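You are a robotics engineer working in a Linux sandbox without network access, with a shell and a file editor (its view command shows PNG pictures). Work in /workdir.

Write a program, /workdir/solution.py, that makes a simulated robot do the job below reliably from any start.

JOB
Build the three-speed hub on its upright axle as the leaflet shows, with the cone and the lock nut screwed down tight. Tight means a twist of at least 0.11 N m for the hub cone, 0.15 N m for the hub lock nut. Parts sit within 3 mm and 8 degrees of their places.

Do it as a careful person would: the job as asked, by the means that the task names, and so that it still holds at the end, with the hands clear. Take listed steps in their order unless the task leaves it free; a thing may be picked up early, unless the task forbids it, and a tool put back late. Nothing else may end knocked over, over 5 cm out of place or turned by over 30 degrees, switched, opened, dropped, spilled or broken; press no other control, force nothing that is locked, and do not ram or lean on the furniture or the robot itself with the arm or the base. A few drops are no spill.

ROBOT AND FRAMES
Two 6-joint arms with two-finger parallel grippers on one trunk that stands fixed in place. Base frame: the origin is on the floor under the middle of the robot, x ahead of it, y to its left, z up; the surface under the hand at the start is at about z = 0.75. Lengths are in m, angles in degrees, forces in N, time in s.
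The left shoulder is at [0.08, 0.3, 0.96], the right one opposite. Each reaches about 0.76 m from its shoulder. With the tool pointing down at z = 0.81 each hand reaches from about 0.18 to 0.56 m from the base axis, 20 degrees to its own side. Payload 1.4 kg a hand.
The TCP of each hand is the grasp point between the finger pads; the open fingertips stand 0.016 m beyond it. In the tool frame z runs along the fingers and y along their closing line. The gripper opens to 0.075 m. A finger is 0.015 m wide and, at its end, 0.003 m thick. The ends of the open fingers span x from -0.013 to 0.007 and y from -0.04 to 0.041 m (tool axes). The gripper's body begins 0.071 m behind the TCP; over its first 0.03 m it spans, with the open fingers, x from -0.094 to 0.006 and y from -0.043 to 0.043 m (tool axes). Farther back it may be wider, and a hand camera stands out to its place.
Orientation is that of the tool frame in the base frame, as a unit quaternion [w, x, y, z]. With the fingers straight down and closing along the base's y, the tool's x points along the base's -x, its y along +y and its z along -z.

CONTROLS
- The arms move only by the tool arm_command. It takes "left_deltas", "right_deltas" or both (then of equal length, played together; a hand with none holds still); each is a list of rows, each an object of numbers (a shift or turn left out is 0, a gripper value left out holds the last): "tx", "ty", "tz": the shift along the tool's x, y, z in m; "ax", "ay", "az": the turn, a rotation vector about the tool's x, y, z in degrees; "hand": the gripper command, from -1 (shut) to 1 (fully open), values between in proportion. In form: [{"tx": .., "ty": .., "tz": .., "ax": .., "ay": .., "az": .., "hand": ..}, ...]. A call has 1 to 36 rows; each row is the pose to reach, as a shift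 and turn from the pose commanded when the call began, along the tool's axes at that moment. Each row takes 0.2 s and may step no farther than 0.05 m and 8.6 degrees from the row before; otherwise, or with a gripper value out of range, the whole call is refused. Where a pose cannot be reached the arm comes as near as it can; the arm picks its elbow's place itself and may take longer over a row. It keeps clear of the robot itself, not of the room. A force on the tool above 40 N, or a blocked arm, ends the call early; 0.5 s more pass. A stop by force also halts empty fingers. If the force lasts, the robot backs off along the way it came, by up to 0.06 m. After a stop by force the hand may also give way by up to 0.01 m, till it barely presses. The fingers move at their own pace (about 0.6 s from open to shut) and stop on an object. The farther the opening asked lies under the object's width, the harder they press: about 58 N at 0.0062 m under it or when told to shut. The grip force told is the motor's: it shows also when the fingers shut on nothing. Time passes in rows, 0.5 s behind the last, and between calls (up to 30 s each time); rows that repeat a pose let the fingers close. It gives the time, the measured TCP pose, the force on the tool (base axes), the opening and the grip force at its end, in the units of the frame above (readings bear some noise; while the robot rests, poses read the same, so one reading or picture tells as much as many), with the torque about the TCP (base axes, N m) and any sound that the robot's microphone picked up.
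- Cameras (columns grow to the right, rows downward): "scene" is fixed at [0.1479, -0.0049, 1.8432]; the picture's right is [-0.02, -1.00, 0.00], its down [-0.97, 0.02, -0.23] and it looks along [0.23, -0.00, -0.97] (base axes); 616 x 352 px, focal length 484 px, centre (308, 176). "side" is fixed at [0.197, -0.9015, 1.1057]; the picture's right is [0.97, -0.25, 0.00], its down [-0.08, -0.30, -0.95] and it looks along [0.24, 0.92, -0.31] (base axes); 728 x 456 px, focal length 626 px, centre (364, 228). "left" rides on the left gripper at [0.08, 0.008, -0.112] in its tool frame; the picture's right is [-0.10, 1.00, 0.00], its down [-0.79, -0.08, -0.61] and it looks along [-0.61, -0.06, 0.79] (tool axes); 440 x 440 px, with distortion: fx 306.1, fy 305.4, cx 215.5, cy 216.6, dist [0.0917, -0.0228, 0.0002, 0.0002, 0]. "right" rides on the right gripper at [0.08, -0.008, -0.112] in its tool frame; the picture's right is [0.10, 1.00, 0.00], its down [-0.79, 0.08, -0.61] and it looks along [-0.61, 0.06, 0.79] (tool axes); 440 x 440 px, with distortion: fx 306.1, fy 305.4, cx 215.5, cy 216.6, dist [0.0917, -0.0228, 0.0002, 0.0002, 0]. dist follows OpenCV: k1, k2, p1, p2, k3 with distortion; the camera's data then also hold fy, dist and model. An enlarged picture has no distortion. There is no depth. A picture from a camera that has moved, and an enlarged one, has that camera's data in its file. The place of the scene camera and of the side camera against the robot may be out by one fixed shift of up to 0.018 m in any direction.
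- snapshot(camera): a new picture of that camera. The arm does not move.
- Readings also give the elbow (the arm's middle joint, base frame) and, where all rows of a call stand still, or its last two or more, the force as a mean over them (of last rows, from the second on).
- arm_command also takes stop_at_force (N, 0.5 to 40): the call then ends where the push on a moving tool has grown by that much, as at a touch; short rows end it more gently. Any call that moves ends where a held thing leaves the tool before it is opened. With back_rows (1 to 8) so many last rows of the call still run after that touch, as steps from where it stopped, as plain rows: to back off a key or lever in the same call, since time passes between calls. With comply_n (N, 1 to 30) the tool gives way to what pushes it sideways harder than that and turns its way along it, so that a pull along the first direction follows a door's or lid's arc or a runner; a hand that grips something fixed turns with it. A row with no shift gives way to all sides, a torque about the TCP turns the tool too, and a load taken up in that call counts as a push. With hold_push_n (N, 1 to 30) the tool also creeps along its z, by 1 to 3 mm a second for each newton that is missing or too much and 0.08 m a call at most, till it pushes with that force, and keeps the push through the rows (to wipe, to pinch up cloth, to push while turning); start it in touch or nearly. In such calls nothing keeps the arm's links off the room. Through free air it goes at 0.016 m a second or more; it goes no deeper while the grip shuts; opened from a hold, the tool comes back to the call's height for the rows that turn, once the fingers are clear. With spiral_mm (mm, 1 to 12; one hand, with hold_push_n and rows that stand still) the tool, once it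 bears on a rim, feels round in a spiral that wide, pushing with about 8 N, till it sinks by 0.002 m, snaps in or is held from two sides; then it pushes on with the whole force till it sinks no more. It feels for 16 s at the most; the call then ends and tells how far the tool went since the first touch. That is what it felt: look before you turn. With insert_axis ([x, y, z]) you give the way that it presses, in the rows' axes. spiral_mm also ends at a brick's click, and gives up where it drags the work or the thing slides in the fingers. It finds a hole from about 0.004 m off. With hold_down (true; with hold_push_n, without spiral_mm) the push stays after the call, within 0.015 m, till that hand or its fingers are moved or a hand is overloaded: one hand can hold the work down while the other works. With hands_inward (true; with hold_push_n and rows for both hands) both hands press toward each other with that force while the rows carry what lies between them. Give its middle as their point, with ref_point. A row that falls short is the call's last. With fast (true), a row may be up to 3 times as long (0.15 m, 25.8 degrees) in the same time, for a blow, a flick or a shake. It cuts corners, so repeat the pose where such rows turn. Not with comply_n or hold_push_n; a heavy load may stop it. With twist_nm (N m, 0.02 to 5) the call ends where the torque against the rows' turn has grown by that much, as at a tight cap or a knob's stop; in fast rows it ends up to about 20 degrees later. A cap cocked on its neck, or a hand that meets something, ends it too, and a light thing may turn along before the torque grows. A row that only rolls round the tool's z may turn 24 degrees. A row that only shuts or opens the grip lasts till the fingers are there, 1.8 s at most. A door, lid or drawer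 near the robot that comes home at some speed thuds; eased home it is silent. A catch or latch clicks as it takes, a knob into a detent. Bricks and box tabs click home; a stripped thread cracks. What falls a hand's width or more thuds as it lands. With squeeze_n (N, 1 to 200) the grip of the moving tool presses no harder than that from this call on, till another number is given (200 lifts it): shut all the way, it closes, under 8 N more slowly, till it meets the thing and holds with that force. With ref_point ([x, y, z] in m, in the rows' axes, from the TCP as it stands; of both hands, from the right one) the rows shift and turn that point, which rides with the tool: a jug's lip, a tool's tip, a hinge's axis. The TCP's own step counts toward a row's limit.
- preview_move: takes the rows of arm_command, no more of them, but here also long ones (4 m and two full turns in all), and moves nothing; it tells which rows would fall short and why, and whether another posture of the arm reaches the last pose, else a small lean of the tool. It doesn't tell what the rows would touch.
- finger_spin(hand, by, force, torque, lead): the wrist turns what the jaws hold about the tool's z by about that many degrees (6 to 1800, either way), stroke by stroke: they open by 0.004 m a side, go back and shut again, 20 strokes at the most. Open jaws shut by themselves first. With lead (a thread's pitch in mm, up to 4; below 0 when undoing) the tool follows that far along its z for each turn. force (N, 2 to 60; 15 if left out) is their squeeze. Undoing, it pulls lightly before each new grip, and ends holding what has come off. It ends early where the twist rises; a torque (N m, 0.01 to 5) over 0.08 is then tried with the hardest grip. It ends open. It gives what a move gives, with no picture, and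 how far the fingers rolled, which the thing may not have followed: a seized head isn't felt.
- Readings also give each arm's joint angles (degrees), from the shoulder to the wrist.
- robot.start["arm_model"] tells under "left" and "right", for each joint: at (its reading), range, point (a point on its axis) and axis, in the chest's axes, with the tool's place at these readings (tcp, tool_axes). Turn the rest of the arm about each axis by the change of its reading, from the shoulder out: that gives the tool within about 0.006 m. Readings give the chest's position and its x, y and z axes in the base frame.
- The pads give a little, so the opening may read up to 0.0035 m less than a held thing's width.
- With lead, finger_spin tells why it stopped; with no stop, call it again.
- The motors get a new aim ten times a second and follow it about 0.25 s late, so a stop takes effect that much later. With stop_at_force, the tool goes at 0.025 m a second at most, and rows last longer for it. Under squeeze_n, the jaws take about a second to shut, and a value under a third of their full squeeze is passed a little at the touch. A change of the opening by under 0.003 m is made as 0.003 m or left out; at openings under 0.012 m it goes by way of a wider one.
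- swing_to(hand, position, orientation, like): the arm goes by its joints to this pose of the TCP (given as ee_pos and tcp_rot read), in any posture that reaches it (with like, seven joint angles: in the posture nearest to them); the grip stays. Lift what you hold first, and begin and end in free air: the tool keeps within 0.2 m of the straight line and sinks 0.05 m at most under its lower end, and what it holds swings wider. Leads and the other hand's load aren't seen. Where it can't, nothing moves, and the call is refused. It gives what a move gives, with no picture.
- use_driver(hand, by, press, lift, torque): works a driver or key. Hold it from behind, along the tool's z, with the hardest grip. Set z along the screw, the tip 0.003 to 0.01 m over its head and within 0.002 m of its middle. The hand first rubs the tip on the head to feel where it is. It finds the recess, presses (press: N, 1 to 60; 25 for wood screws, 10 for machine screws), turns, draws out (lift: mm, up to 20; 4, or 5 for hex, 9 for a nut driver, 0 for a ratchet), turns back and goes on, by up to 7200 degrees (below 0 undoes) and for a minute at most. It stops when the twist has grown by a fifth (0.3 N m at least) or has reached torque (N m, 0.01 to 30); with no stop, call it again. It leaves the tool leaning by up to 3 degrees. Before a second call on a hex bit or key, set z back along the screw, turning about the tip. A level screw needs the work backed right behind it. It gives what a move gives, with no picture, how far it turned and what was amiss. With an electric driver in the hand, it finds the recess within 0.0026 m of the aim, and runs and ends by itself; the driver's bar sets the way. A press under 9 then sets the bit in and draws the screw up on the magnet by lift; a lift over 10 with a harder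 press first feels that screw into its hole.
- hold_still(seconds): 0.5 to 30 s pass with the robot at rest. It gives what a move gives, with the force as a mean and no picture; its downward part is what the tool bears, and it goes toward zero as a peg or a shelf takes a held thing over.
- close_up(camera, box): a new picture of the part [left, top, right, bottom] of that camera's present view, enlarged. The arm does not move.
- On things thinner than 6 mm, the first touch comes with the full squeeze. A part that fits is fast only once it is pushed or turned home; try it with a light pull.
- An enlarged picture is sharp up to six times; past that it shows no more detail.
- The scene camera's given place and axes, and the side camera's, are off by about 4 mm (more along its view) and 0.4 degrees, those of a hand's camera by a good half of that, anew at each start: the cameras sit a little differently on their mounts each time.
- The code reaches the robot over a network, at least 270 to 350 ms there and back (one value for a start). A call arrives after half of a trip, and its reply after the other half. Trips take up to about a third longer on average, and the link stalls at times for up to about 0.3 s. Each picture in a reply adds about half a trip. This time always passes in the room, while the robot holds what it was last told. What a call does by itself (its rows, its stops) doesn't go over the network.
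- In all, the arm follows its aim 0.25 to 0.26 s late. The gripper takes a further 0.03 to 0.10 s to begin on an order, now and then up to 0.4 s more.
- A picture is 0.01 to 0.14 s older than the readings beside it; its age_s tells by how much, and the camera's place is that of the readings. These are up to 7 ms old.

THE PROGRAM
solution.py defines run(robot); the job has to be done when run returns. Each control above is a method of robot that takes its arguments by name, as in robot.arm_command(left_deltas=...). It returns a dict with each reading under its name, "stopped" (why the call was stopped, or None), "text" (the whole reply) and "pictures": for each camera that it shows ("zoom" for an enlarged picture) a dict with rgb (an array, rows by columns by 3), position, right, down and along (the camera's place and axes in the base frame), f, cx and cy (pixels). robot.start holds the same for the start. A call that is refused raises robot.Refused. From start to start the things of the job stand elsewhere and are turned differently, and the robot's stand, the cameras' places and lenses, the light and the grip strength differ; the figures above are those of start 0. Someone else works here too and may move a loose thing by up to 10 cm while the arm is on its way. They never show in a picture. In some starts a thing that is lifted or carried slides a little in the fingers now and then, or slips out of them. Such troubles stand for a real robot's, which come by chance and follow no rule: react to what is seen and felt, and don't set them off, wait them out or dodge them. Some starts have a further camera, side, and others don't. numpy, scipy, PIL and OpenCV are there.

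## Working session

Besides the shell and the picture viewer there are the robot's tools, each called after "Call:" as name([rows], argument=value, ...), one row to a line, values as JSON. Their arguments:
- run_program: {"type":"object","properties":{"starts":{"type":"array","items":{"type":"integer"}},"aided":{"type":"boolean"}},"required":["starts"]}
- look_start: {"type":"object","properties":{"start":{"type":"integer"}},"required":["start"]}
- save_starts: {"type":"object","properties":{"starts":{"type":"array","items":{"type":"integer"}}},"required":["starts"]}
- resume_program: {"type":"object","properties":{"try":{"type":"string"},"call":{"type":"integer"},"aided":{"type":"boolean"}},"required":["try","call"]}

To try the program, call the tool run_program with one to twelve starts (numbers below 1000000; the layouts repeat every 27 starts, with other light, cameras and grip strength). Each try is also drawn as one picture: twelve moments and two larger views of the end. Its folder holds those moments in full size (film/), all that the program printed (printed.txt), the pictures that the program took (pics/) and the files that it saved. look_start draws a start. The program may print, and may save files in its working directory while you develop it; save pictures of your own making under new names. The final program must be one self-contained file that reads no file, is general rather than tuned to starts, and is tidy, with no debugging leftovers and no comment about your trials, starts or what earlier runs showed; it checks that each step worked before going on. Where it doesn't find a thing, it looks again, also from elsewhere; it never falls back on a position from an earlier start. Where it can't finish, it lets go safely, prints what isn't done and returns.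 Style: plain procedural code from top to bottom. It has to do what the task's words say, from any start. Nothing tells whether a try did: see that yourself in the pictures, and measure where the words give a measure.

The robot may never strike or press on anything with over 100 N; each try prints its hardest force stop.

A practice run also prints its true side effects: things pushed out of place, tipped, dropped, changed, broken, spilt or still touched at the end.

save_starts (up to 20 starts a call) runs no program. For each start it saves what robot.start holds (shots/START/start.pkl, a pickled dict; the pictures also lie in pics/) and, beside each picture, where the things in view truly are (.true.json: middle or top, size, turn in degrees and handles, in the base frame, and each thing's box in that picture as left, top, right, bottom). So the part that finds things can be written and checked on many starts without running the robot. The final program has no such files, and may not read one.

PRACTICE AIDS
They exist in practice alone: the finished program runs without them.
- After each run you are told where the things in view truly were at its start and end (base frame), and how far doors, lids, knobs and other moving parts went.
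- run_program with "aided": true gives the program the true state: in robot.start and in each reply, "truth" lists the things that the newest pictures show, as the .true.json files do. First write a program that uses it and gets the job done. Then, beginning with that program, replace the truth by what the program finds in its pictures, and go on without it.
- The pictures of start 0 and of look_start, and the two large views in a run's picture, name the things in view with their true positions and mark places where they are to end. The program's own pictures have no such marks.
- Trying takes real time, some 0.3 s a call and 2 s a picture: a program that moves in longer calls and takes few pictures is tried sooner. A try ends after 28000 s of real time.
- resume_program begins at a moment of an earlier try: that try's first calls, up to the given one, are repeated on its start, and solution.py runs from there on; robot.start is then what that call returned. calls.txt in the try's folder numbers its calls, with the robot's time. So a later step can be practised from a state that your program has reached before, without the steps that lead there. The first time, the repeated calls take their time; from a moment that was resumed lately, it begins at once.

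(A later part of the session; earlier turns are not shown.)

View /tmp/m.png

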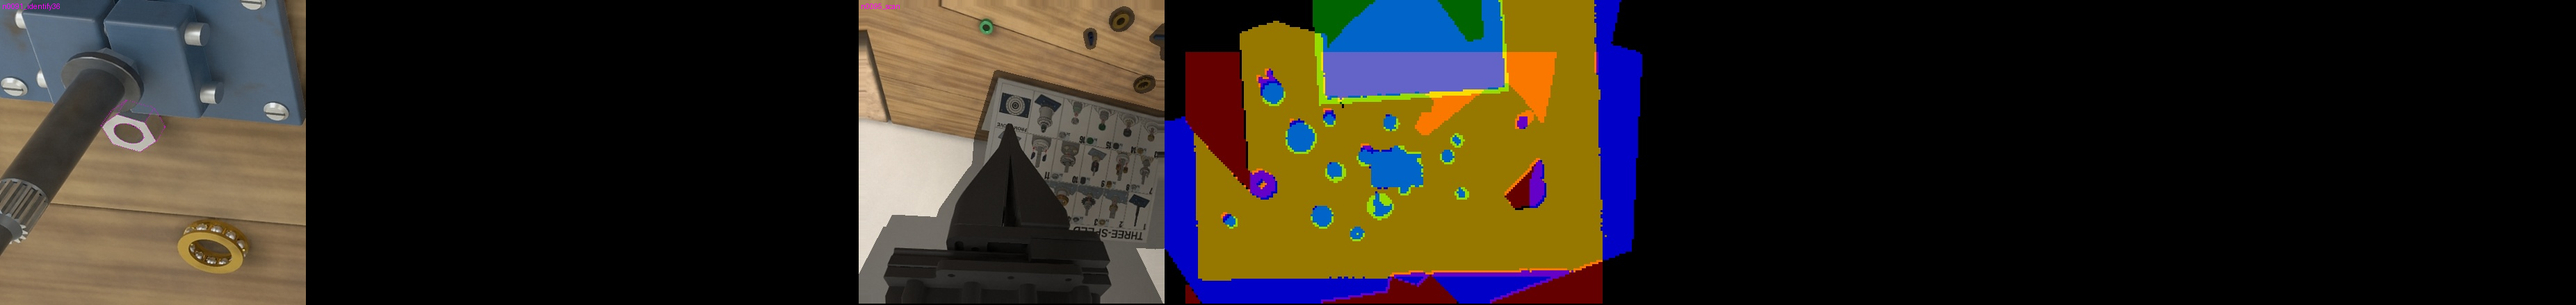

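```bash
cd /workdir; wc -l src/*; cat src/k_main.py
```

```text
   209 src/a_geom.py
    76 src/b_parts.py
   173 src/c_vision.py
   238 src/d_arm.py
   114 src/e_room.py
   104 src/f_survey.py
   279 src/g_search.py
   211 src/h_plan.py
   499 src/i_handle.py
   249 src/k_main.py
  2152 total
# ---------------------------------------------------------------- the steps of the job

def over_hub(job, T, within=45):
    return np.linalg.norm(T[:2, 3] - job.stand[:2, 3]) < within


def above_seat(part):
    return part.pose[2, 3] - TABLE - SEATS[part.kind.name]


def seat_held_part(job, arm, gates):
    """Lowers the held part onto the hub and lets it go there."""
    part = arm.held
    bring_home(job, arm, gates)
    let_go(arm)
    part.fitted = True
    if part.kind.name not in TWISTS:
        part.pose = raised(part.pose, -above_seat(part))


def fit_part(job, part, way):
    """Takes a part from the table to its seat."""
    kind, arm, watcher = part.kind, way.arm, other_arm(job, way.arm)
    note("WAY", kind.name, arm.side, way.pitch, way.grip, way.gap, way.yaw, way.cost)
    base, seat, yaw = free_pins(job, kind)[0], None, way.yaw
    if base is not None:
        watch(job, watcher)
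        look_at_hub(job, watcher, base, 0, 10)
        turn = base_turn(job, kind, yaw, way.grip)[0]
        if abs(turn) > 6 and kind is not PLATE:
            turn_on_axle(job, base, turn)
        turn, seat = base_turn(job, kind, yaw, way.grip)
        yaw -= turn
    part.base, part.seat = base, seat
    take(job, part, way)
    short = pose(-12 * toward(yaw) * (kind in (PLANET, PAWL)))
    travel(job, arm, short @ over_seat(job, kind, yaw, way.grip, GATES[kind.name][0][0] + 12) @ inverse(arm.grip))
    watch(job, watcher)
    look_in_hand(job, arm)
    seat_held_part(job, arm, GATES[kind.name])


def fetch(job, kind):
    """Brings a part of this kind to the hub or, if no hand can do that well in one go, to a better place on the table."""
    if not lying(job, kind) and job.tried.count("search") < 2:
        job.tried.append("search")
        search(job)
    wanted = sum(other is kind for other in ORDER) - len(fitted(job, kind))
    parts, berths = sorted(lying(job, kind), key=lambda part: -part.score)[:wanted], {}
    if not parts:
        raise Trouble(f"no {kind.name} is to be seen")
    for gap in (FINGER_GAP, 2.5, 1.5):
        ways = [(way, part) for part in parts if (way := choose_way(job, part, part.pose, berths, gap))]
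        way, nearest = min(ways, key=lambda option: option[0].cost, default=(None, None))
        cost = np.inf if way is None else way.cost - 2 * job.tried.count("relay")
        for part in parts if cost > awkward(kind) else ():
            if relay := choose_relay(job, part, berths, gap, cost - 2.5):
                note("RELAY", kind.name, relay.arm.side, relay.pitch, relay.grip, gap, relay.at[:2, 3], cost)
                job.tried += ["relay", relay.spot]
                take(job, part, relay)
                put_down(job, relay.arm, relay.at)
                return park(job, relay.arm)
        if way is not None:
            return fit_part(job, nearest, way)
    raise Trouble(f"no hand can take the {kind.name}")


def find_on_hub(job, part):
    """Measures with both cameras how high a part sits on its axle or pin. Tells whether it is there at all."""
    arms = sorted(job.arms, key=at_post)
    for arm in arms:
        watch(job, arm)
    if part.kind in (PLANET, PAWL):
        look_at_hub(job, arms[-1], part.base, 0, 25)
    if max(look_at_hub(job, arm, part, rise, twist) for arm, rise, twist in zip(arms[::-1], (9, 3), (25, 5))) > 0.5:
        return True
    half = (GATES[part.kind.name][0][0] + 2 - SEATS[part.kind.name]) / 2
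    for arm in arms:
        part.pose = raised(part.pose, half - above_seat(part))
        if look_at_hub(job, arm, part, half + 1.5, 0 if part.kind.period < 60 else 15) > 0.5:
            return True
    return False


def reseat(job, part):
    """Takes hold of a part that hangs above its seat and brings it down."""
    way, kind = choose_swing(job, part, 0), part.kind
    yaws = heading(part.pose[:, 0]) + np.array([90] if kind is PAWL else kind.grips)
    yaw = yaws[np.abs(wrap(yaws - (heading(job.stand[:3, 3] - part.pose[:3, 3]) if kind is PLANET else (way.low + way.high) / 2))).argmin()]
    arm = way.arm
    straddle(job, way, part, wrap(yaw))
    grip_on_axle(arm, part, yaw, way.pitch, 200)
    arm.held, arm.grip, part.fitted = part, inverse(arm.bias @ tool_now(arm)) @ part.pose, False
    arm.hold = inverse(arm.grip)
    watch(job, other_arm(job, arm))
    seat_held_part(job, arm, [gate for gate in GATES[kind.name] if gate[0] < held_height(arm) + 3])


def secure(job, part):
    """Checks a part that has been put on the hub, and works it home if need be. Tells whether it is done."""
    if not find_on_hub(job, part):
        raise Lost(part, "is not on the hub")
    threaded = part.kind.name in TWISTS
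    if threaded and above_seat(part) < 8:
        screw_down(job, part)
        if find_on_hub(job, part) and above_seat(part) < 1.2:
            return True
        raise Trouble(f"the {part.kind.name} is tight short of its seat")
    if above_seat(part) < 1.6:
        return True
    note("HUNG", part.kind.name, above_seat(part))
    reseat(job, part)
    return False


def set_aside(job, arm):
    """Lifts the held part clear and sets it down on a free spot of the table."""
    part, hold = arm.held, arm.hold
    rise = AXLE_TIP + 10 if over_hub(job, held_pose(arm)) else 20
    if held_height(arm) < rise:
        ease(arm)
        move(arm, raised(arm.aim, rise - held_height(arm) + 8), step=8)
    for spot in free_spots(job, part):
        at = pose((*spot, TABLE), (0, 0, bearing(arm, spot) - yaw_of(hold))) @ pose((-part.kind.middle, 0, 0))
        if best_grips(job, arm, part, at, pitch_of(hold), [round(yaw_of(hold)) % 360]):
            return put_down(job, arm, at)
    raise Trouble(f"there is no room to put the {part.kind.name} down")


def back_off(job, arm):
    """Moves the tool a little way up, outward or back, wherever that gives it more room."""
    solids, points = riding_solids(arm), obstacles(job, arm)
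    for shift in ((0, 0, 30), (0, 50 * arm.outward, 10), (-40, 0, 10)):
        start = arm.aim
        gaps = [clearance(job, pose(np.multiply(shift, share)) @ start, solids, points) for share in np.linspace(0, 1, 6)]
        if reaches(arm, pose(shift) @ start, 1) and min(gaps) > min(gaps[0], 6) - 1.5:
            move(arm, pose(shift) @ start, step=8, settle=0)


def free_hand(job, arm):
    """Empties a hand without dropping anything, and parks it."""
    if arm.held:
        set_aside(job, arm)
    elif arm.opening == 0 and arm.width > 3:
        ease(arm)
        set_fingers(arm, arm.width + 2 * FINGER_GAP)
    if arm.aim[2, 3] < TABLE + AXLE_TIP + 20 and reaches(arm, raised(arm.aim, 25), 1):
        move(arm, raised(arm.aim, 25), step=8, settle=0)
    park(job, arm)


def free_hands(job):
    """Frees both hands, the lower one first; one that is hemmed in backs off and waits for the other."""
    waiting = sorted(job.arms, key=lambda arm: arm.aim[2, 3])
    for _ in range(6):
        arm = waiting.pop(0)
        try:
            free_hand(job, arm)
        except Lost:
            raise
        except Trouble:
            back_off(job, arm)
            waiting.append(arm)
        if not waiting:
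            return
    raise Trouble("the hands can't get clear")


def look_again(job, part):
    """Looks for a part that got lost: on the hub if it was lost over it, then on the table round there."""
    place = middle_of(part)
    if place[2] > TABLE + 25 and over_hub(job, part.pose, 100):
        part.pose, part.fitted = job.stand if part.base is None else part.base.pose @ part.seat, True
        part.pose = raised(part.pose, -above_seat(part))
        job.parts.append(part)
        if find_on_hub(job, part):
            return
        job.parts.pop()
    search(job, place)
    search(job)


def build(job, kind):
    """Does one step of the leaflet, setting right what goes wrong on the way. Tells whether it got done."""
    before, job.tried = len(fitted(job, kind)), []
    lost, upset = None, False
    for _ in range(14):
        try:
            if upset:
                free_hands(job)
                upset = False
            if lost is not None:
                part, lost = lost, None
                look_again(job, part)
            if len(fitted(job, kind)) == before:
                fetch(job, kind)
            elif secure(job, part := next(part for part in fitted(job, kind) if not part.done)):
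                part.done = True
                return True
        except Trouble as trouble:
            print(f"Trouble: {trouble}.")
            upset = True
            if isinstance(trouble, Lost):
                lost = trouble.part
                job.parts = [part for part in job.parts if part is not lost]
    return False


def survey(job):
    """Learns the arms' errors, and finds the stand, the table's edges, the leaflet and the parts."""
    calibrate(job)
    for arm in job.arms:
        arm.lookouts = lookouts(arm)
    search(job, mapping=True)
    for arm in job.arms:
        arm.post = find_post(job, arm)
    note("MISSING", [kind.name for kind in missing(job)], len(job.parts), "STAND", job.stand[:2, 3])


def clear_hands(job):
    """Leaves both hands empty and parked. A part that can't be carried off is set down where it is."""
    for _ in range(3):
        try:
            return free_hands(job)
        except Trouble as trouble:
            print(f"Trouble: {trouble}.")
        for arm in job.arms:
            if arm.held:
                with suppress(Trouble):
                    lower(arm, -3, 10)
                    let_go(arm)


def run(robot):
    cv2.setNumThreads(1)
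    job = SimpleNamespace(arms=[make_arm(robot, side) for side in ("right", "left")], parts=[], stand=None, sightings=[], tried=[],
                          fixed_points=np.zeros((0, 3)), table=np.zeros((2, 2)), leaflet=(),
                          walls=TRUNK + (convex(box((-400, 2000), (400, 2000), (0, 2000))),))
    steps = list(ORDER)
    try:
        survey(job)
        note("checkpoint", job, 0)
        while steps and build(job, steps[0]):
            steps.pop(0)
            note("checkpoint", job, len(ORDER) - len(steps))
    except (Trouble, robot.Refused) as trouble:
        print(f"Trouble: {trouble}.")
    clear_hands(job)
    print("Not done: " + ", ".join(kind.name for kind in steps) + "." if steps else "The hub is built and screwed tight.")
```

```bash
cd /workdir; cat src/h_plan.py; cat t57.py; cat t41.py
```

```text
# ---------------------------------------------------------------- choosing how to hold a part

FINGER_GAP = 4.0
SWING_GAP = 7.5
CROSSING = 150.0  # how far a hand may reach into the other's half
PITCHES = (0, 10, 20, 25, 30, 35, 40, 45, 50)
# The least and the best lean of the hand, where it takes more than usual to keep it off the axle.
LEANS = {LARGE_CAGE.name: (35, 45), DRIVER.name: (35, 45), BALL_RING.name: (50, 50), SPRING.name: (30, 43), CLUTCH.name: (30, 40),
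         CARRIER.name: (25, 36), PLANET.name: (35, 40), GEAR_RING.name: (25, 32)}
TIP, SUN = (AXLE_TIP, 1.6), (SUN_TOP, 0.9)
# For each kind: the heights of its underside at which it has to be lined up, each with the millimetres allowed; its seat's height.
GATES = {LARGE_CAGE.name: (TIP, SUN), DRIVER.name: (TIP, SUN), BALL_RING.name: ((AXLE_TIP, 4), (54.4, 0.45)), SPRING.name: (TIP, SUN),
         CLUTCH.name: (TIP, SUN), CARRIER.name: (TIP, SUN), PLANET.name: ((99, 0.5),), GEAR_RING.name: ((AXLE_TIP, 4), (92, 0.7)),
         PLATE.name: (TIP, (99, 0.5)), PAWL.name: ((109, 0.5),), SHELL.name: ((AXLE_TIP, 4), (109, 1.5), (92, 0.7)),
         SMALL_CAGE.name: ((AXLE_TIP, 0.7),), CONE.name: ((AXLE_TIP, 0.6),), SPACER.name: ((AXLE_TIP, 0.7),), NUT.name: ((AXLE_TIP, 0.6),)}
SEATS = {LARGE_CAGE.name: 28.3, DRIVER.name: 29.6, BALL_RING.name: 38.4, SPRING.name: 54.7, CLUTCH.name: 63.4, CARRIER.name: 72,
         PLANET.name: 79.7, GEAR_RING.name: 49.4, PLATE.name: 91.8, PAWL.name: 99.7, SHELL.name: 42.5, SMALL_CAGE.name: 121.7,
         CONE.name: 130, SPACER.name: 140.2, NUT.name: 148.2}
# Parts that fit closely round another part.
GUIDES = {BALL_RING.name: DRIVER, SHELL.name: GEAR_RING}
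# The twists in N m at which screwing stops: well above tight, well below what harms the thread.
TWISTS = {CONE.name: 0.2, NUT.name: 0.26}
# Parts that go onto pins: the kind that carries the pins, and the seats in its frame.
PINNED = {PLANET.name: (CARRIER, PLANET_PINS), PAWL.name: (PLATE, [T @ spin(6) for T in PAWL_PINS]),
          PLATE.name: (CARRIER, [spin(angle) @ pose((0, 0, 20)) for angle in (0, 120, 240)])}


def fitted(job, kind):
    return [part for part in job.parts if part.kind is kind and part.fitted]


def lying(job, kind):
    return [part for part in job.parts if part.kind is kind and not part.fitted]


def free_pins(job, kind):
    """The part whose pins take this kind, and the free seats on it."""
    if kind.name not in PINNED:
        return None, []
    base, seats = PINNED[kind.name]
    return fitted(job, base)[0], [seat for seat in seats if not any(part.seat is seat for part in fitted(job, kind))]


def width_of(kind, grip):
    return 8.0 if kind is PAWL and grip % 180 == 0 else kind.width


def hold_of(kind, grip, pitch):
    """The tool's pose in a part's frame: the pads' lowest corner at the foot of the band, the part amid the pads."""
    low, high = kind.band
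    slope, height = np.tan(np.radians(pitch)), min(5, (high - low) / 2 + 1)
    front = 13 * np.cos(np.radians(pitch)) + (height - 13 * np.sin(np.radians(pitch))) * np.tan(np.radians(30 - pitch))
    front = min(front, height / max(slope, 0.01))
    T = tool_pose((0, 0, 0), grip, pitch)
    foot = (kind.middle, 0, low + max(0, -13 * np.sin(np.radians(pitch))))
    return pose(foot - toward(grip) * (front - height * slope) / 2 - apply(T, (6, 0, 15))) @ T


def line_of_sight(arm):
    eye = arm.stated_mount[:3, 3]
    return convex(np.r_[box(*[(-3, 3)] * 3) + eye, box(*[(-5, 5)] * 3) + 0.3 * eye + (0, 0, 6)])


def best_grips(job, arm, part, at, pitch, grips, most=1, gap=FINGER_GAP):
    """The grips by which the arm can take a part that lies at a pose, the most natural first, with their costs.

    The fingers come down with that gap to the part, and need about as much room on their outside.
    """
    if arm.outward * at[1, 3] < -CROSSING:
        return []
    points = obstacles(job, arm, part, parking_pose(other_arm(job, arm)))
    points, sight = points[np.linalg.norm(points[:, :2] - at[:2, 3], axis=1) < 230], line_of_sight(arm)
    turns = {grip: abs(wrap(heading(at[:, 0]) + grip - bearing(arm, at[:3, 3]))) for grip in grips}
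    found = []
    for grip in sorted((grip for grip in grips if turns[grip] < 115), key=turns.get):
        if len(found) >= most and turns[grip] / 40 > sorted(found)[most - 1][0]:
            break
        T = at @ hold_of(part.kind, grip, pitch)
        solids, room = gripper_solids(width_of(part.kind, grip) + 2 * gap) + (sight,), 50
        for height in (0, 15, 40, 80):
            room = min(room, clearance(job, raised(T, height), solids, points, floor=False)) if room > gap - 1.5 else room
        near_trunk = min(distance_to(TRUNK[0], apply(T, solid.corners)).min() for solid in solids) < 25
        if room > gap - 1.5 and reaches(arm, T) and reaches(arm, raised(T, 45)) and not (near_trunk and meets_body(arm, T)):
            found.append((turns[grip] / 40 + max(0, 10 - room) / 3 + stretch(arm, T) / 9, grip))
    return sorted(found)[:most]


def over_seat(job, kind, yaw, grip, height):
    """A part's pose at a height over its seat, when the hand holds it by grip and heads along yaw. Pins are on the near side."""
    T = spin(yaw - grip)
    if kind is PAWL:
        T = T @ inverse(PINNED[kind.name][1][0])
        T = pose(-T[:3, 3]) @ spin(yaw - grip)
    if kind is PLANET:
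        T = pose(-np.hypot(*PLANET_PINS[0][:2, 3]) * toward(yaw)) @ T
    return pose((*job.stand[:2, 3], TABLE + height - T[2, 3])) @ T


def base_turn(job, kind, yaw, grip):
    """The least turn of the pins' bearer that brings a free seat under a part brought along yaw, and that seat."""
    base, seats = free_pins(job, kind)
    T = inverse(job.stand) @ over_seat(job, kind, yaw, grip, 0)
    places = [inverse(job.stand) @ base.pose @ seat for seat in seats]
    turns = [wrap(heading(T[:, 3]) - heading(place[:, 3]) if kind is PLANET else heading(T[:, 0]) - heading(place[:, 0])) for place in places]
    best = int(np.argmin(np.abs(turns)))
    return turns[best], seats[best]


def turning_cost(job, kind, yaw, grip):
    """The cost of turning the pins' bearer for a part. For the plate it can't be turned: the gear ring covers it by then."""
    turn = abs(base_turn(job, kind, yaw, grip)[0]) if kind.name in PINNED else 0
    return 0 if turn <= 6 else np.inf if kind is PLATE else 1.5 + turn / 120


def off_hub(job, points):
    return points[np.linalg.norm(points[:, :2] - job.stand[:2, 3], axis=1) > 40]


def best_berths(job, arm, kind, pitch):
    """The headings along which the arm can bring a part to its seat, the best watched first, with their costs."""
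    watcher, gates = other_arm(job, arm), GATES[kind.name]
    points, solids = off_hub(job, obstacles(job, arm, None, watcher.post)), gripper_solids(kind.width + 2 * FINGER_GAP)
    natural, found = bearing(arm, job.stand[:3, 3]), []
    for yaw in natural + np.arange(-50, 51, 10):
        poses = [over_seat(job, kind, yaw, 90, z) @ hold_of(kind, 90, pitch) for z in (gates[0][0] + 14, max(gates[-1][0] - 5, SEATS[kind.name]))]
        if all(reaches(arm, T) for T in poses) and min(clearance(job, T, solids, points) for T in poses) > 3:
            found.append((abs(abs(yaw - yaw_of(watcher.post)) - 55) / 20 + abs(yaw - natural) / 40 + stretch(arm, poses[0]) / 7, yaw))
    return sorted(found)


def choose_way(job, part, at, berths, gap=FINGER_GAP):
    """The cheapest way to take a part from a pose straight to its seat, or None."""
    kind, ways = part.kind, []
    lowest, liked = LEANS.get(kind.name, (20, 30))
    for arm in job.arms:
        for pitch in sorted((pitch for pitch in PITCHES if pitch >= lowest), key=lambda pitch: abs(pitch - liked)):
            if (arm.side, pitch) not in berths:
                berths[arm.side, pitch] = best_berths(job, arm, kind, pitch)
            least = abs(pitch - liked) / 8 + extent(arm, at[:3, 3]) / 400 + 0.7 * job.tried.count((arm.side, pitch))
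            if not berths[arm.side, pitch] or any(way.cost < least + berths[arm.side, pitch][0][0] for way in ways):
                continue
            grips = [90] if kind is PAWL else kind.grips
            ends = {grip: min((cost + turning_cost(job, kind, yaw, grip), yaw) for cost, yaw in berths[arm.side, pitch]) for grip in grips}
            grips = [grip for grip in grips if ends[grip][0] < np.inf]
            for cost, grip in best_grips(job, arm, part, at, pitch, grips, 6 if kind is PLATE else 1, gap):
                ways.append(SimpleNamespace(cost=least + cost + ends[grip][0], arm=arm, pitch=pitch, grip=grip, gap=gap, yaw=ends[grip][1]))
    return min(ways, key=lambda way: way.cost, default=None)


def awkward(kind):
    """The cost above which a part is rather moved to a better place first."""
    return 8 if kind.name in PINNED else 6


def free_spots(job, part):
    """Places on the table to put a part down between two grips, the roomiest and nearest to the robot's middle first."""
    points = obstacles(job, job.arms[0], part, pose((0, 0, 3000)))[:, :2]
    spots = [np.array([x, y]) for x in range(300, 481, 20) for y in job.stand[1, 3] + np.arange(-240, 241, 20)]
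    rooms = [np.linalg.norm(points - spot, axis=1).min() - part.kind.radius for spot in spots]
    chosen = []
    for _, k in sorted((np.hypot(spot[0] - 380, spot[1]) / 5 - min(room, 70), k) for k, (spot, room) in enumerate(zip(spots, rooms)) if room > 25):
        if tuple(spots[k]) not in job.tried and all(np.linalg.norm(spots[k] - other) > 55 for other in chosen):
            chosen.append(spots[k])
    return chosen[:10]


def choose_relay(job, part, berths, gap, limit):
    """A way to put a part down where it can be taken anew for its seat at a cost under the limit, or None."""
    kind, best = part.kind, None
    picks = [(cost + abs(pitch - 20) / 15 + extent(arm, part.pose[:3, 3]) / 400 + job.tried.count((arm.side, pitch)), arm, pitch, grip)
             for arm in job.arms for pitch in (-20, -10) + PITCHES
             for cost, grip in best_grips(job, arm, part, part.pose, pitch, kind.grips, 2 if kind is PAWL else 1, gap)]
    for spot in free_spots(job, part):
        rated = set()
        for _, arm, pitch, grip in sorted(picks, key=lambda pick: pick[0])[:8]:
            for turn in (0, 30, -30, 60, -60, 90, -90):
                yaw = round((bearing(arm, spot) + turn - grip) / 15) * 15
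                at, key = pose((*spot, TABLE), (0, 0, yaw)) @ pose((-kind.middle, 0, 0)), yaw % 360 if kind is PAWL else 0
                if key not in rated and best_grips(job, arm, part, at, pitch, [grip]):
                    rated.add(key)
                    way = choose_way(job, part, at, berths, FINGER_GAP + 1.5)
                    if way and way.cost < limit:
                        best, limit = SimpleNamespace(arm=arm, pitch=pitch, grip=grip, gap=gap, at=at, spot=tuple(spot)), way.cost
                        if limit < awkward(kind) - 2:
                            return best
    return best


def swing_range(job, arm, part, pitch):
    """The widest run of headings along which the arm can hold a part that sits on the axle, with the other arm parked."""
    points, solids = obstacles(job, arm, part, parking_pose(other_arm(job, arm))), gripper_solids(part.kind.width + 2 * SWING_GAP)
    points = np.r_[off_hub(job, points), apply(job.stand, studs(AXLE[-1:]))]
    natural, ends = bearing(arm, part.pose[:3, 3]), []
    for sense in (-1, 1):
        angle = 0
        while abs(angle) <= 75:
            T = pose(part.pose[:3, 3]) @ hold_of(part.kind, natural + angle, pitch)
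            if not reaches(arm, T, 5) or stretch(arm, T) > 17 or clearance(job, T, solids, points) < 4:
                break
            angle += 5 * sense
        ends.append(natural + angle - 5 * sense)
    return ends


def choose_swing(job, part, least=30):
    """The arm, the pitch and the headings for turning a part on the axle."""
    options = [(arm, pitch, *swing_range(job, arm, part, pitch)) for arm in job.arms for pitch in (25, 30, 35, 40, 45)]
    arm, pitch, low, high = max(options, key=lambda option: min(option[3] - option[2], 130) - option[1] / 2)
    if high - low < least:
        raise Trouble(f"no arm can turn the {part.kind.name}")
    return SimpleNamespace(arm=arm, pitch=pitch, low=low, high=high)
exec(open('t41.py').read().split('def dry')[0])
job=restore(R(),'runs/030_start18/cp_0.pkl'); job.tried=[]
print(job.stand[:3,3],heading(job.stand[:,0]),[l.corners[:4].mean(0) for l in job.leaflet])
nut=[p for p in job.parts if p.kind is NUT][0]; print(nut.pose[:3,3],heading(nut.pose[:,0]))
for p in job.parts:
    if p is not nut: p.pose=raised(job.stand,SEATS[p.kind.name]); p.fitted=True
for arm in job.arms:
    for pitch in (-20,-10,0,10,20,30,40):
        print(arm.side,pitch,best_grips(job,arm,nut,nut.pose,pitch,NUT.grips,3),end=' ')
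        for g in NUT.grips:
            T=nut.pose@hold_of(NUT,g,pitch)
            if abs(wrap(yaw_of(T)-bearing(arm,T[:3,3])))<115:
                so=gripper_solids(25)
                print('|',round(yaw_of(T)),round(command_for(arm,T)[2]),round(clearance(job,T,so,obstacles(job,arm,nut,parking_pose(other_arm(job,arm))),False),1),end=' ')
        print()
exec(open('solution.py').read())
import builtins,sys,glob; print=builtins.print
class R:
    Refused=KeyError
    def preview_move(s,**k): return dict(text="")
def dry(path,verbose=False):
  job=restore(R(),path); job.tried=[]; out=[]; T0=time.time()
  for kind in ORDER:
    t=time.time(); parts=sorted(lying(job,kind),key=lambda p:-p.score); b={}; way=None
    for gap in (4,2.5,1.5):
        ways=[(w,p) for p in parts if (w:=choose_way(job,p,p.pose,b,gap))]
        if ways: way,part=min(ways,key=lambda o:o[0].cost); break
        for part in parts:
            if r:=choose_relay(job,part,b,gap,np.inf):
                out.append(f'R:{kind.name}:{r.arm.side[0]}{r.pitch}'+('' if gap==4 else f' GAP{gap}')); part.pose=r.at; way=choose_way(job,part,part.pose,b); break
        if way: break
    if not way: out.append('NONE '+kind.name); job.parts=[p for p in job.parts if not parts or p is not parts[0]]; continue
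    if way.gap<4: out.append(f'GAP{way.gap} '+kind.name)
    if verbose: print(kind.name[:9],way.arm.side[0],way.pitch,way.grip,round(way.yaw),round(way.cost,1),round(time.time()-t,1),end=' | ')
    base,seats=free_pins(job,kind)
    if base is not None:
        turn,seat=base_turn(job,kind,way.yaw,way.grip)
        if abs(turn)>6: set_pose(job,base,base.pose@spin(turn)); sw=choose_swing(job,base)
        part.base,part.seat=base,seat; part.pose=base.pose@seat
    else: part.pose=over_seat(job,kind,way.yaw,way.grip,SEATS[kind.name])
    part.fitted=True
    if kind.name in TWISTS: sw=choose_swing(job,part); out.append('%s%d:%d'%(sw.arm.side[0],sw.pitch,sw.high-sw.low))
  print(path.split('/')[1],round(time.time()-T0),*out,sep=' | ',flush=True)
if __name__=='__main__':
  for path in sys.argv[1:]: dry(path)
```

```bash
cd /workdir; sed -n 1,260p src/i_handle.py
```

```text
# ---------------------------------------------------------------- taking a part and letting it go

def screens_near(job, point, *without):
    """The things round a point that may hide it, as (shape, pose); the stand comes last."""
    without += tuple(arm.held for arm in job.arms)
    things = [(part.kind.shape, part.pose) for part in job.parts if all(part is not other for other in without)]
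    return [(shape, T) for shape, T in things if np.linalg.norm(T[:2, 3] - point[:2]) < 130] + [(STAND + AXLE, job.stand)]


def look_at_part(job, arm, part, reach):
    """Measures a lying part afresh with the arm's camera."""
    kind = part.kind
    middle = apply(part.pose, (kind.middle, 0, kind.height / 2))
    view = close_up(arm, middle, np.hypot(2 * kind.radius, kind.height) + 2 * reach + 8)
    spread, screens = (reach, reach, 1, 0.3, 0.3, 5 if kind.period else 0.01), screens_near(job, middle, part)
    seen, found = locate([view], kind.shape, part.pose, spread, reach, screens)
    if reach > 5 and kind.period >= 60:
        turned, better = fit_lying(view, kind, seen, 2, screens)
        if better > max(found + 0.03, 0.5):
            seen, found = turned, better
    note("look", arm, view, kind, seen, found, difference(seen, part.pose))
    if found < 0.42:
        raise Lost(part, "is not where it lay")
    part.pose = pose(seen[:3, 3], (0, 0, heading(seen[:, 0])))


def tilt_freedom(kind):
    """How freely a fit may tilt a held part. The spring's slanted end turns would fake a tilt."""
    return 0.003 if kind is SPRING else 1


def look_in_hand(job, arm):
    """Measures how the held part sits in the fingers, also where it has tipped between them. Returns how far it has moved."""
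    kind, tool = arm.held.kind, tool_now(arm)
    middle = apply(tool @ arm.grip, (kind.middle, 0, kind.height / 2))
    view = close_up(arm, middle, np.hypot(2 * kind.radius, kind.height) + 18)
    spread, screens = (2, 2, 2, *[4 * tilt_freedom(kind)] * 2, 4 if kind.period else 0.01), screens_near(job, middle)
    seen, found = locate([view], kind.shape, view.tool @ arm.grip, spread, 5, screens)
    if found < 0.45:
        pivot = inverse(arm.hold) @ pose((kind.middle, 0, np.mean(kind.band)))
        for tilt in (-8, 8, -16, 16, -24, 24):
            grip = pose(pivot[:3, 3], (0, tilt, 0)) @ pose(-pivot[:3, 3]) @ arm.grip
            tipped, better = locate([view], kind.shape, view.tool @ grip, spread, 8, screens)
            if better > max(found + 0.05, 0.45):
                seen, found = tipped, better
    change = difference(seen, view.tool @ arm.grip)
    note("hand", arm, view, kind, seen, found, change)
    if found < 0.27 or lean_of(arm.hold @ inverse(view.tool) @ seen) > 11:
        raise Trouble(f"the {kind.name} does not sit right in the fingers")
    arm.grip = inverse(view.tool) @ seen
    return change


def aim_past(arm, goal, change):
    """The aim after a change, but no farther past the goal than friction and load can ask: more would push on something."""
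    aim = nudged(arm.aim, change)
    past = (aim - goal)[:3, 3]
    return pose(np.r_[past[:2] * min(0, 13 / max(np.hypot(*past[:2]), 1) - 1), max(0, -11 - past[2])]) @ aim


def steer(arm, goal, within, tries=3):
    """Brings the tool to a pose nearby, aiming past it as far as the joints' friction and the load ask."""
    for _ in range(tries):
        error = difference(goal, tool_now(arm))
        note("+", error[:3].round(1))
        turned = np.abs(error[3:]).max() > 0.6
        if np.hypot(*error[:2]) < within and abs(error[2]) < 1 and not turned:
            break
        if not move(arm, aim_past(arm, goal, error * np.repeat((1, turned), 3)), step=4, settle=0):
            raise Trouble(f"the {arm.side} hand met something")
    note("steer", np.round(difference(goal, tool_now(arm)), 1))


def home_in(arm, goal, within, aside=4.5):
    """Brings the tool exactly to a pose nearby. It comes from above and from the left, so that friction and play repeat."""
    for _ in range(4):
        error = difference(goal, tool_now(arm))
        shares = (1 if np.abs(error[:3]).max() > 1.5 else 0.6, np.abs(error[3:]).max() > 0.6)
        aim = aim_past(arm, goal, error * np.repeat(shares, 3))
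        way = [pose(left * toward(yaw_of(aim) + 90) + up * UP) @ aim
               for left, up in ((aside, 10), (aside, 10), (0.45 * aside, 8), (0, 6), (0, 4), (0, 2))]
        way = [T for T in way if reaches(arm, T, 0.5)] + [aim]
        if not follow(arm, between(arm, arm.aim, way[0], 12)[:-1] + way):
            raise Trouble(f"the {arm.side} hand met something")
        error = difference(goal, tool_now(arm))
        note("+", error[:3].round(1))
        if np.hypot(*error[:2]) < within and abs(error[2]) < max(1.3, within) and np.abs(error[3:]).max() < 0.9:
            break
    note("steer", error.round(1))


def close_on(job, arm, part, hold, width):
    """Brings the fingers exactly round a lying part and shuts them; higher up, if they catch something wider below.

    Returns the hold that they have got.
    """
    opening = arm.opening
    for _ in range(3):
        for _ in range(3):
            steer(arm, part.pose @ hold, 0.9)
            look_at_part(job, arm, part, 3)
            off = np.abs(difference(part.pose @ hold, tool_now(arm))[:3]).max()
            if off < 1.3:
                break
        if off > 3.5:
            raise Trouble(f"the fingers can't get round the {part.kind.name}")
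        set_fingers(arm, 0)
        note("width", arm.width, arm.reply[arm.side + "_grasp_force"])
        if -4.5 < arm.width - width < 2.5:
            return hold
        if arm.width < width:
            break
        set_fingers(arm, opening)
        hold = raised(hold, 1.2)
        move(arm, raised(arm.aim, 5), settle=0)
    raise Lost(part, "was missed by the fingers")


def take(job, part, way):
    """Picks a part up from the table."""
    arm, kind = way.arm, part.kind
    hold, width = hold_of(kind, way.grip, way.pitch), width_of(kind, way.grip)
    job.tried.append((arm.side, way.pitch))
    above = kind.height - kind.band[0] + 12
    make_room(job, arm, raised(part.pose @ hold, above))
    set_fingers(arm, width + 2 * way.gap, squeeze_n=200)
    travel(job, arm, raised(part.pose @ hold, above))
    planned = heading(part.pose[:, 0])
    look_at_part(job, arm, part, 15)
    turn = heading(part.pose[:, 0]) - planned
    if kind.period >= 60 and abs(wrap(turn, kind.period)) > 15:
        raise Trouble(f"the {kind.name} lies otherwise than thought")
    if kind.period:
        part.pose = part.pose @ spin(wrap(turn, kind.period) - turn)
    steer(arm, raised(part.pose @ hold, above - 5), 1.5, 2)
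    if not move(arm, raised(arm.aim, 6 - above), step=7, settle=0):
        raise Trouble(f"the fingers met something on their way to the {kind.name}")
    arm.hold = close_on(job, arm, part, hold, width)
    arm.held, arm.grip, arm.bias = part, inverse(tool_now(arm)) @ part.pose, np.eye(4)
    arm.grip[1, 3] = inverse(hold)[1, 3]
    for rise in (24, 14, 14):
        if held_height(arm) < 11 and not move(arm, raised(arm.aim, rise), step=8, settle=1):
            raise Trouble(f"the {kind.name} did not come up")
    look_in_hand(job, arm)


def held_pose(arm):
    return arm.bias @ tool_now(arm) @ arm.grip


def held_height(arm):
    return held_pose(arm)[2, 3] - TABLE


def ease(arm):
    """Takes back what the tool is aimed below its place, so that it does not spring down when it comes free."""
    pressed = tool_now(arm)[2, 3] - arm.aim[2, 3]
    if pressed > 4:
        move(arm, raised(arm.aim, pressed - 2), settle=0)


def let_go(arm):
    """Opens the fingers a little and lifts them off the part."""
    ease(arm)
    part = arm.held
    part.pose, arm.held = held_pose(arm), None
    set_fingers(arm, arm.width + 1 + 2 * FINGER_GAP)
    move(arm, raised(tool_now(arm), part.kind.height - part.kind.band[0] + 12), step=8, settle=0)


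def lower(arm, height, step, guided=0.0, press=12.0):
    """Lowers the held part to a height, kept on its line for the first guided millimetres. Tells whether it got there.

    Where the part catches, the tool is aimed past it by press millimetres at the most.
    """
    line = held_pose(arm)
    slack = press - max(0, tool_now(arm)[2, 3] - arm.aim[2, 3])
    while (left := held_height(arm) - height) > 0.7 and slack > 0:
        off = (line - held_pose(arm))[:3, 3]
        down = np.clip(left, 2, step)
        if not move(arm, nudged(arm.aim, np.r_[0.7 * off[:2] * (off[2] < guided), -down, 0, 0, 0]), step=6, settle=0):
            return False
        slack = min(press, slack - down + left - (held_height(arm) - height))
        note("+", np.r_[-(line - held_pose(arm))[:2, 3], held_height(arm), arm.reply[arm.side + "_force"][2]].round(1))
    note("lower", height)
    return left <= 0.7


def wiggle(arm, radius, twist=0.0):
    """Draws the aim once round a small circle, twisting to and fro, so that a part that bears on a rim finds its way in."""
    middle, angles = arm.aim, np.arange(0, 450, 45)
    sizes = np.minimum(np.minimum(np.arange(1, 11), np.arange(10, 0, -1)) / 2, 1)
    follow(arm, [nudged(middle, size * np.r_[radius * toward(angle), 0, 0, twist * np.sin(np.radians(2 * angle))])
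                 for angle, size in zip(angles, sizes)] + [middle])
    note("wiggle", radius, held_height(arm), arm.reply[arm.side + "_force"])


def work_down(arm, height, step, guided=0.0, near=0.0):
    """Lowers the held part to a height, or to within near of it, wiggling it where it catches. Tells whether it got there."""
    wiggles = 0
    while not lower(arm, height, step, guided) and held_height(arm) > height + near:
        caught = held_height(arm)
        while held_height(arm) > caught - 1.5:
            if wiggles == 4:
                return False
            wiggles += 1
            wiggle(arm, 1.5 + 1.5 * wiggles, 1.5 * wiggles if arm.held.kind in (PLATE, GEAR_RING, PLANET, CARRIER, CLUTCH) else 0)
        guided = 0
    return True


def put_down(job, arm, at):
    """Sets the held part down on the table. One that has tipped in the fingers is let go when its rim touches."""
    part = arm.held
    arm.grip, arm.bias = inverse(arm.hold), np.eye(4)
    make_room(job, arm, raised(at, 25) @ arm.hold)
    travel(job, arm, raised(at, 25) @ arm.hold)
    lower(arm, -2, 6, press=7)
    if held_height(arm) > 6 + 0.4 * part.kind.radius:
        raise Trouble(f"the {part.kind.name} does not get down to the table")
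    let_go(arm)
    part.pose = pose((*part.pose[:2, 3], TABLE), (0, 0, heading(part.pose[:, 0])))
    look_at_part(job, arm, part, 8)


# ---------------------------------------------------------------- lining a part up, with the other hand's camera watching

def find_post(job, arm):
    """The pose from which the arm watches the axle without being in the way."""
    target, points = apply(job.stand, (0, 0, 100)), np.r_[job.fixed_points, apply(job.stand, SHELL.studs)]
    options = [(abs(turn) / 12 + abs(pitch - 32) / 10 + abs(distance - 400) / 35, bearing(arm, target) + turn, pitch, distance)
               for turn in range(-30, 31, 6) for pitch in (26, 32, 38, 44) for distance in (350, 375, 400, 430)]
    for _, yaw, pitch, distance in sorted(options):
        T = viewpoint(arm, target, yaw, pitch, distance, np.tan(np.radians(52.5 - pitch - 34)))
        if reaches(arm, T, 5) and clearance(job, T, gripper_solids(WIDEST), points) > 15:
            return T
    raise Trouble(f"the {arm.side} arm has no place to watch from")


def make_room(job, arm, goal):
    """Parks the other arm unless it stands at its post and this arm's goal is well away from there."""
    other = other_arm(job, arm)
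    if not at_post(other) or arm.outward * (goal[1, 3] - other.aim[1, 3]) < 200:
        park(job, other)


def at_post(arm):
    return arm.post is not None and np.abs(difference(arm.aim, arm.post)).max() < 1


def watch(job, arm):
    """Takes the arm to its post and ties its camera to the stand."""
    if at_post(arm) and arm.opening == WIDEST:
        return
    travel(job, arm, arm.post, settle=1)
    set_fingers(arm, WIDEST)
    view, worker = close_up(arm, apply(job.stand, (0, 0, 60)), 220), other_arm(job, arm)
    screens = screens_near(job, job.stand[:3, 3])[:-1] + [(gripper_solids(worker.width, 0.8), tool_now(worker))]
    seen, found = locate([view], STAND + AXLE, job.stand, (2, 2, 2, 0.2, 0.2, 0.2), 4, screens, (1.5, 0.7, 0.4))
    note("anchor", arm, view, SimpleNamespace(shape=STAND + AXLE, name="stand"), seen, found, difference(seen, job.stand))
```

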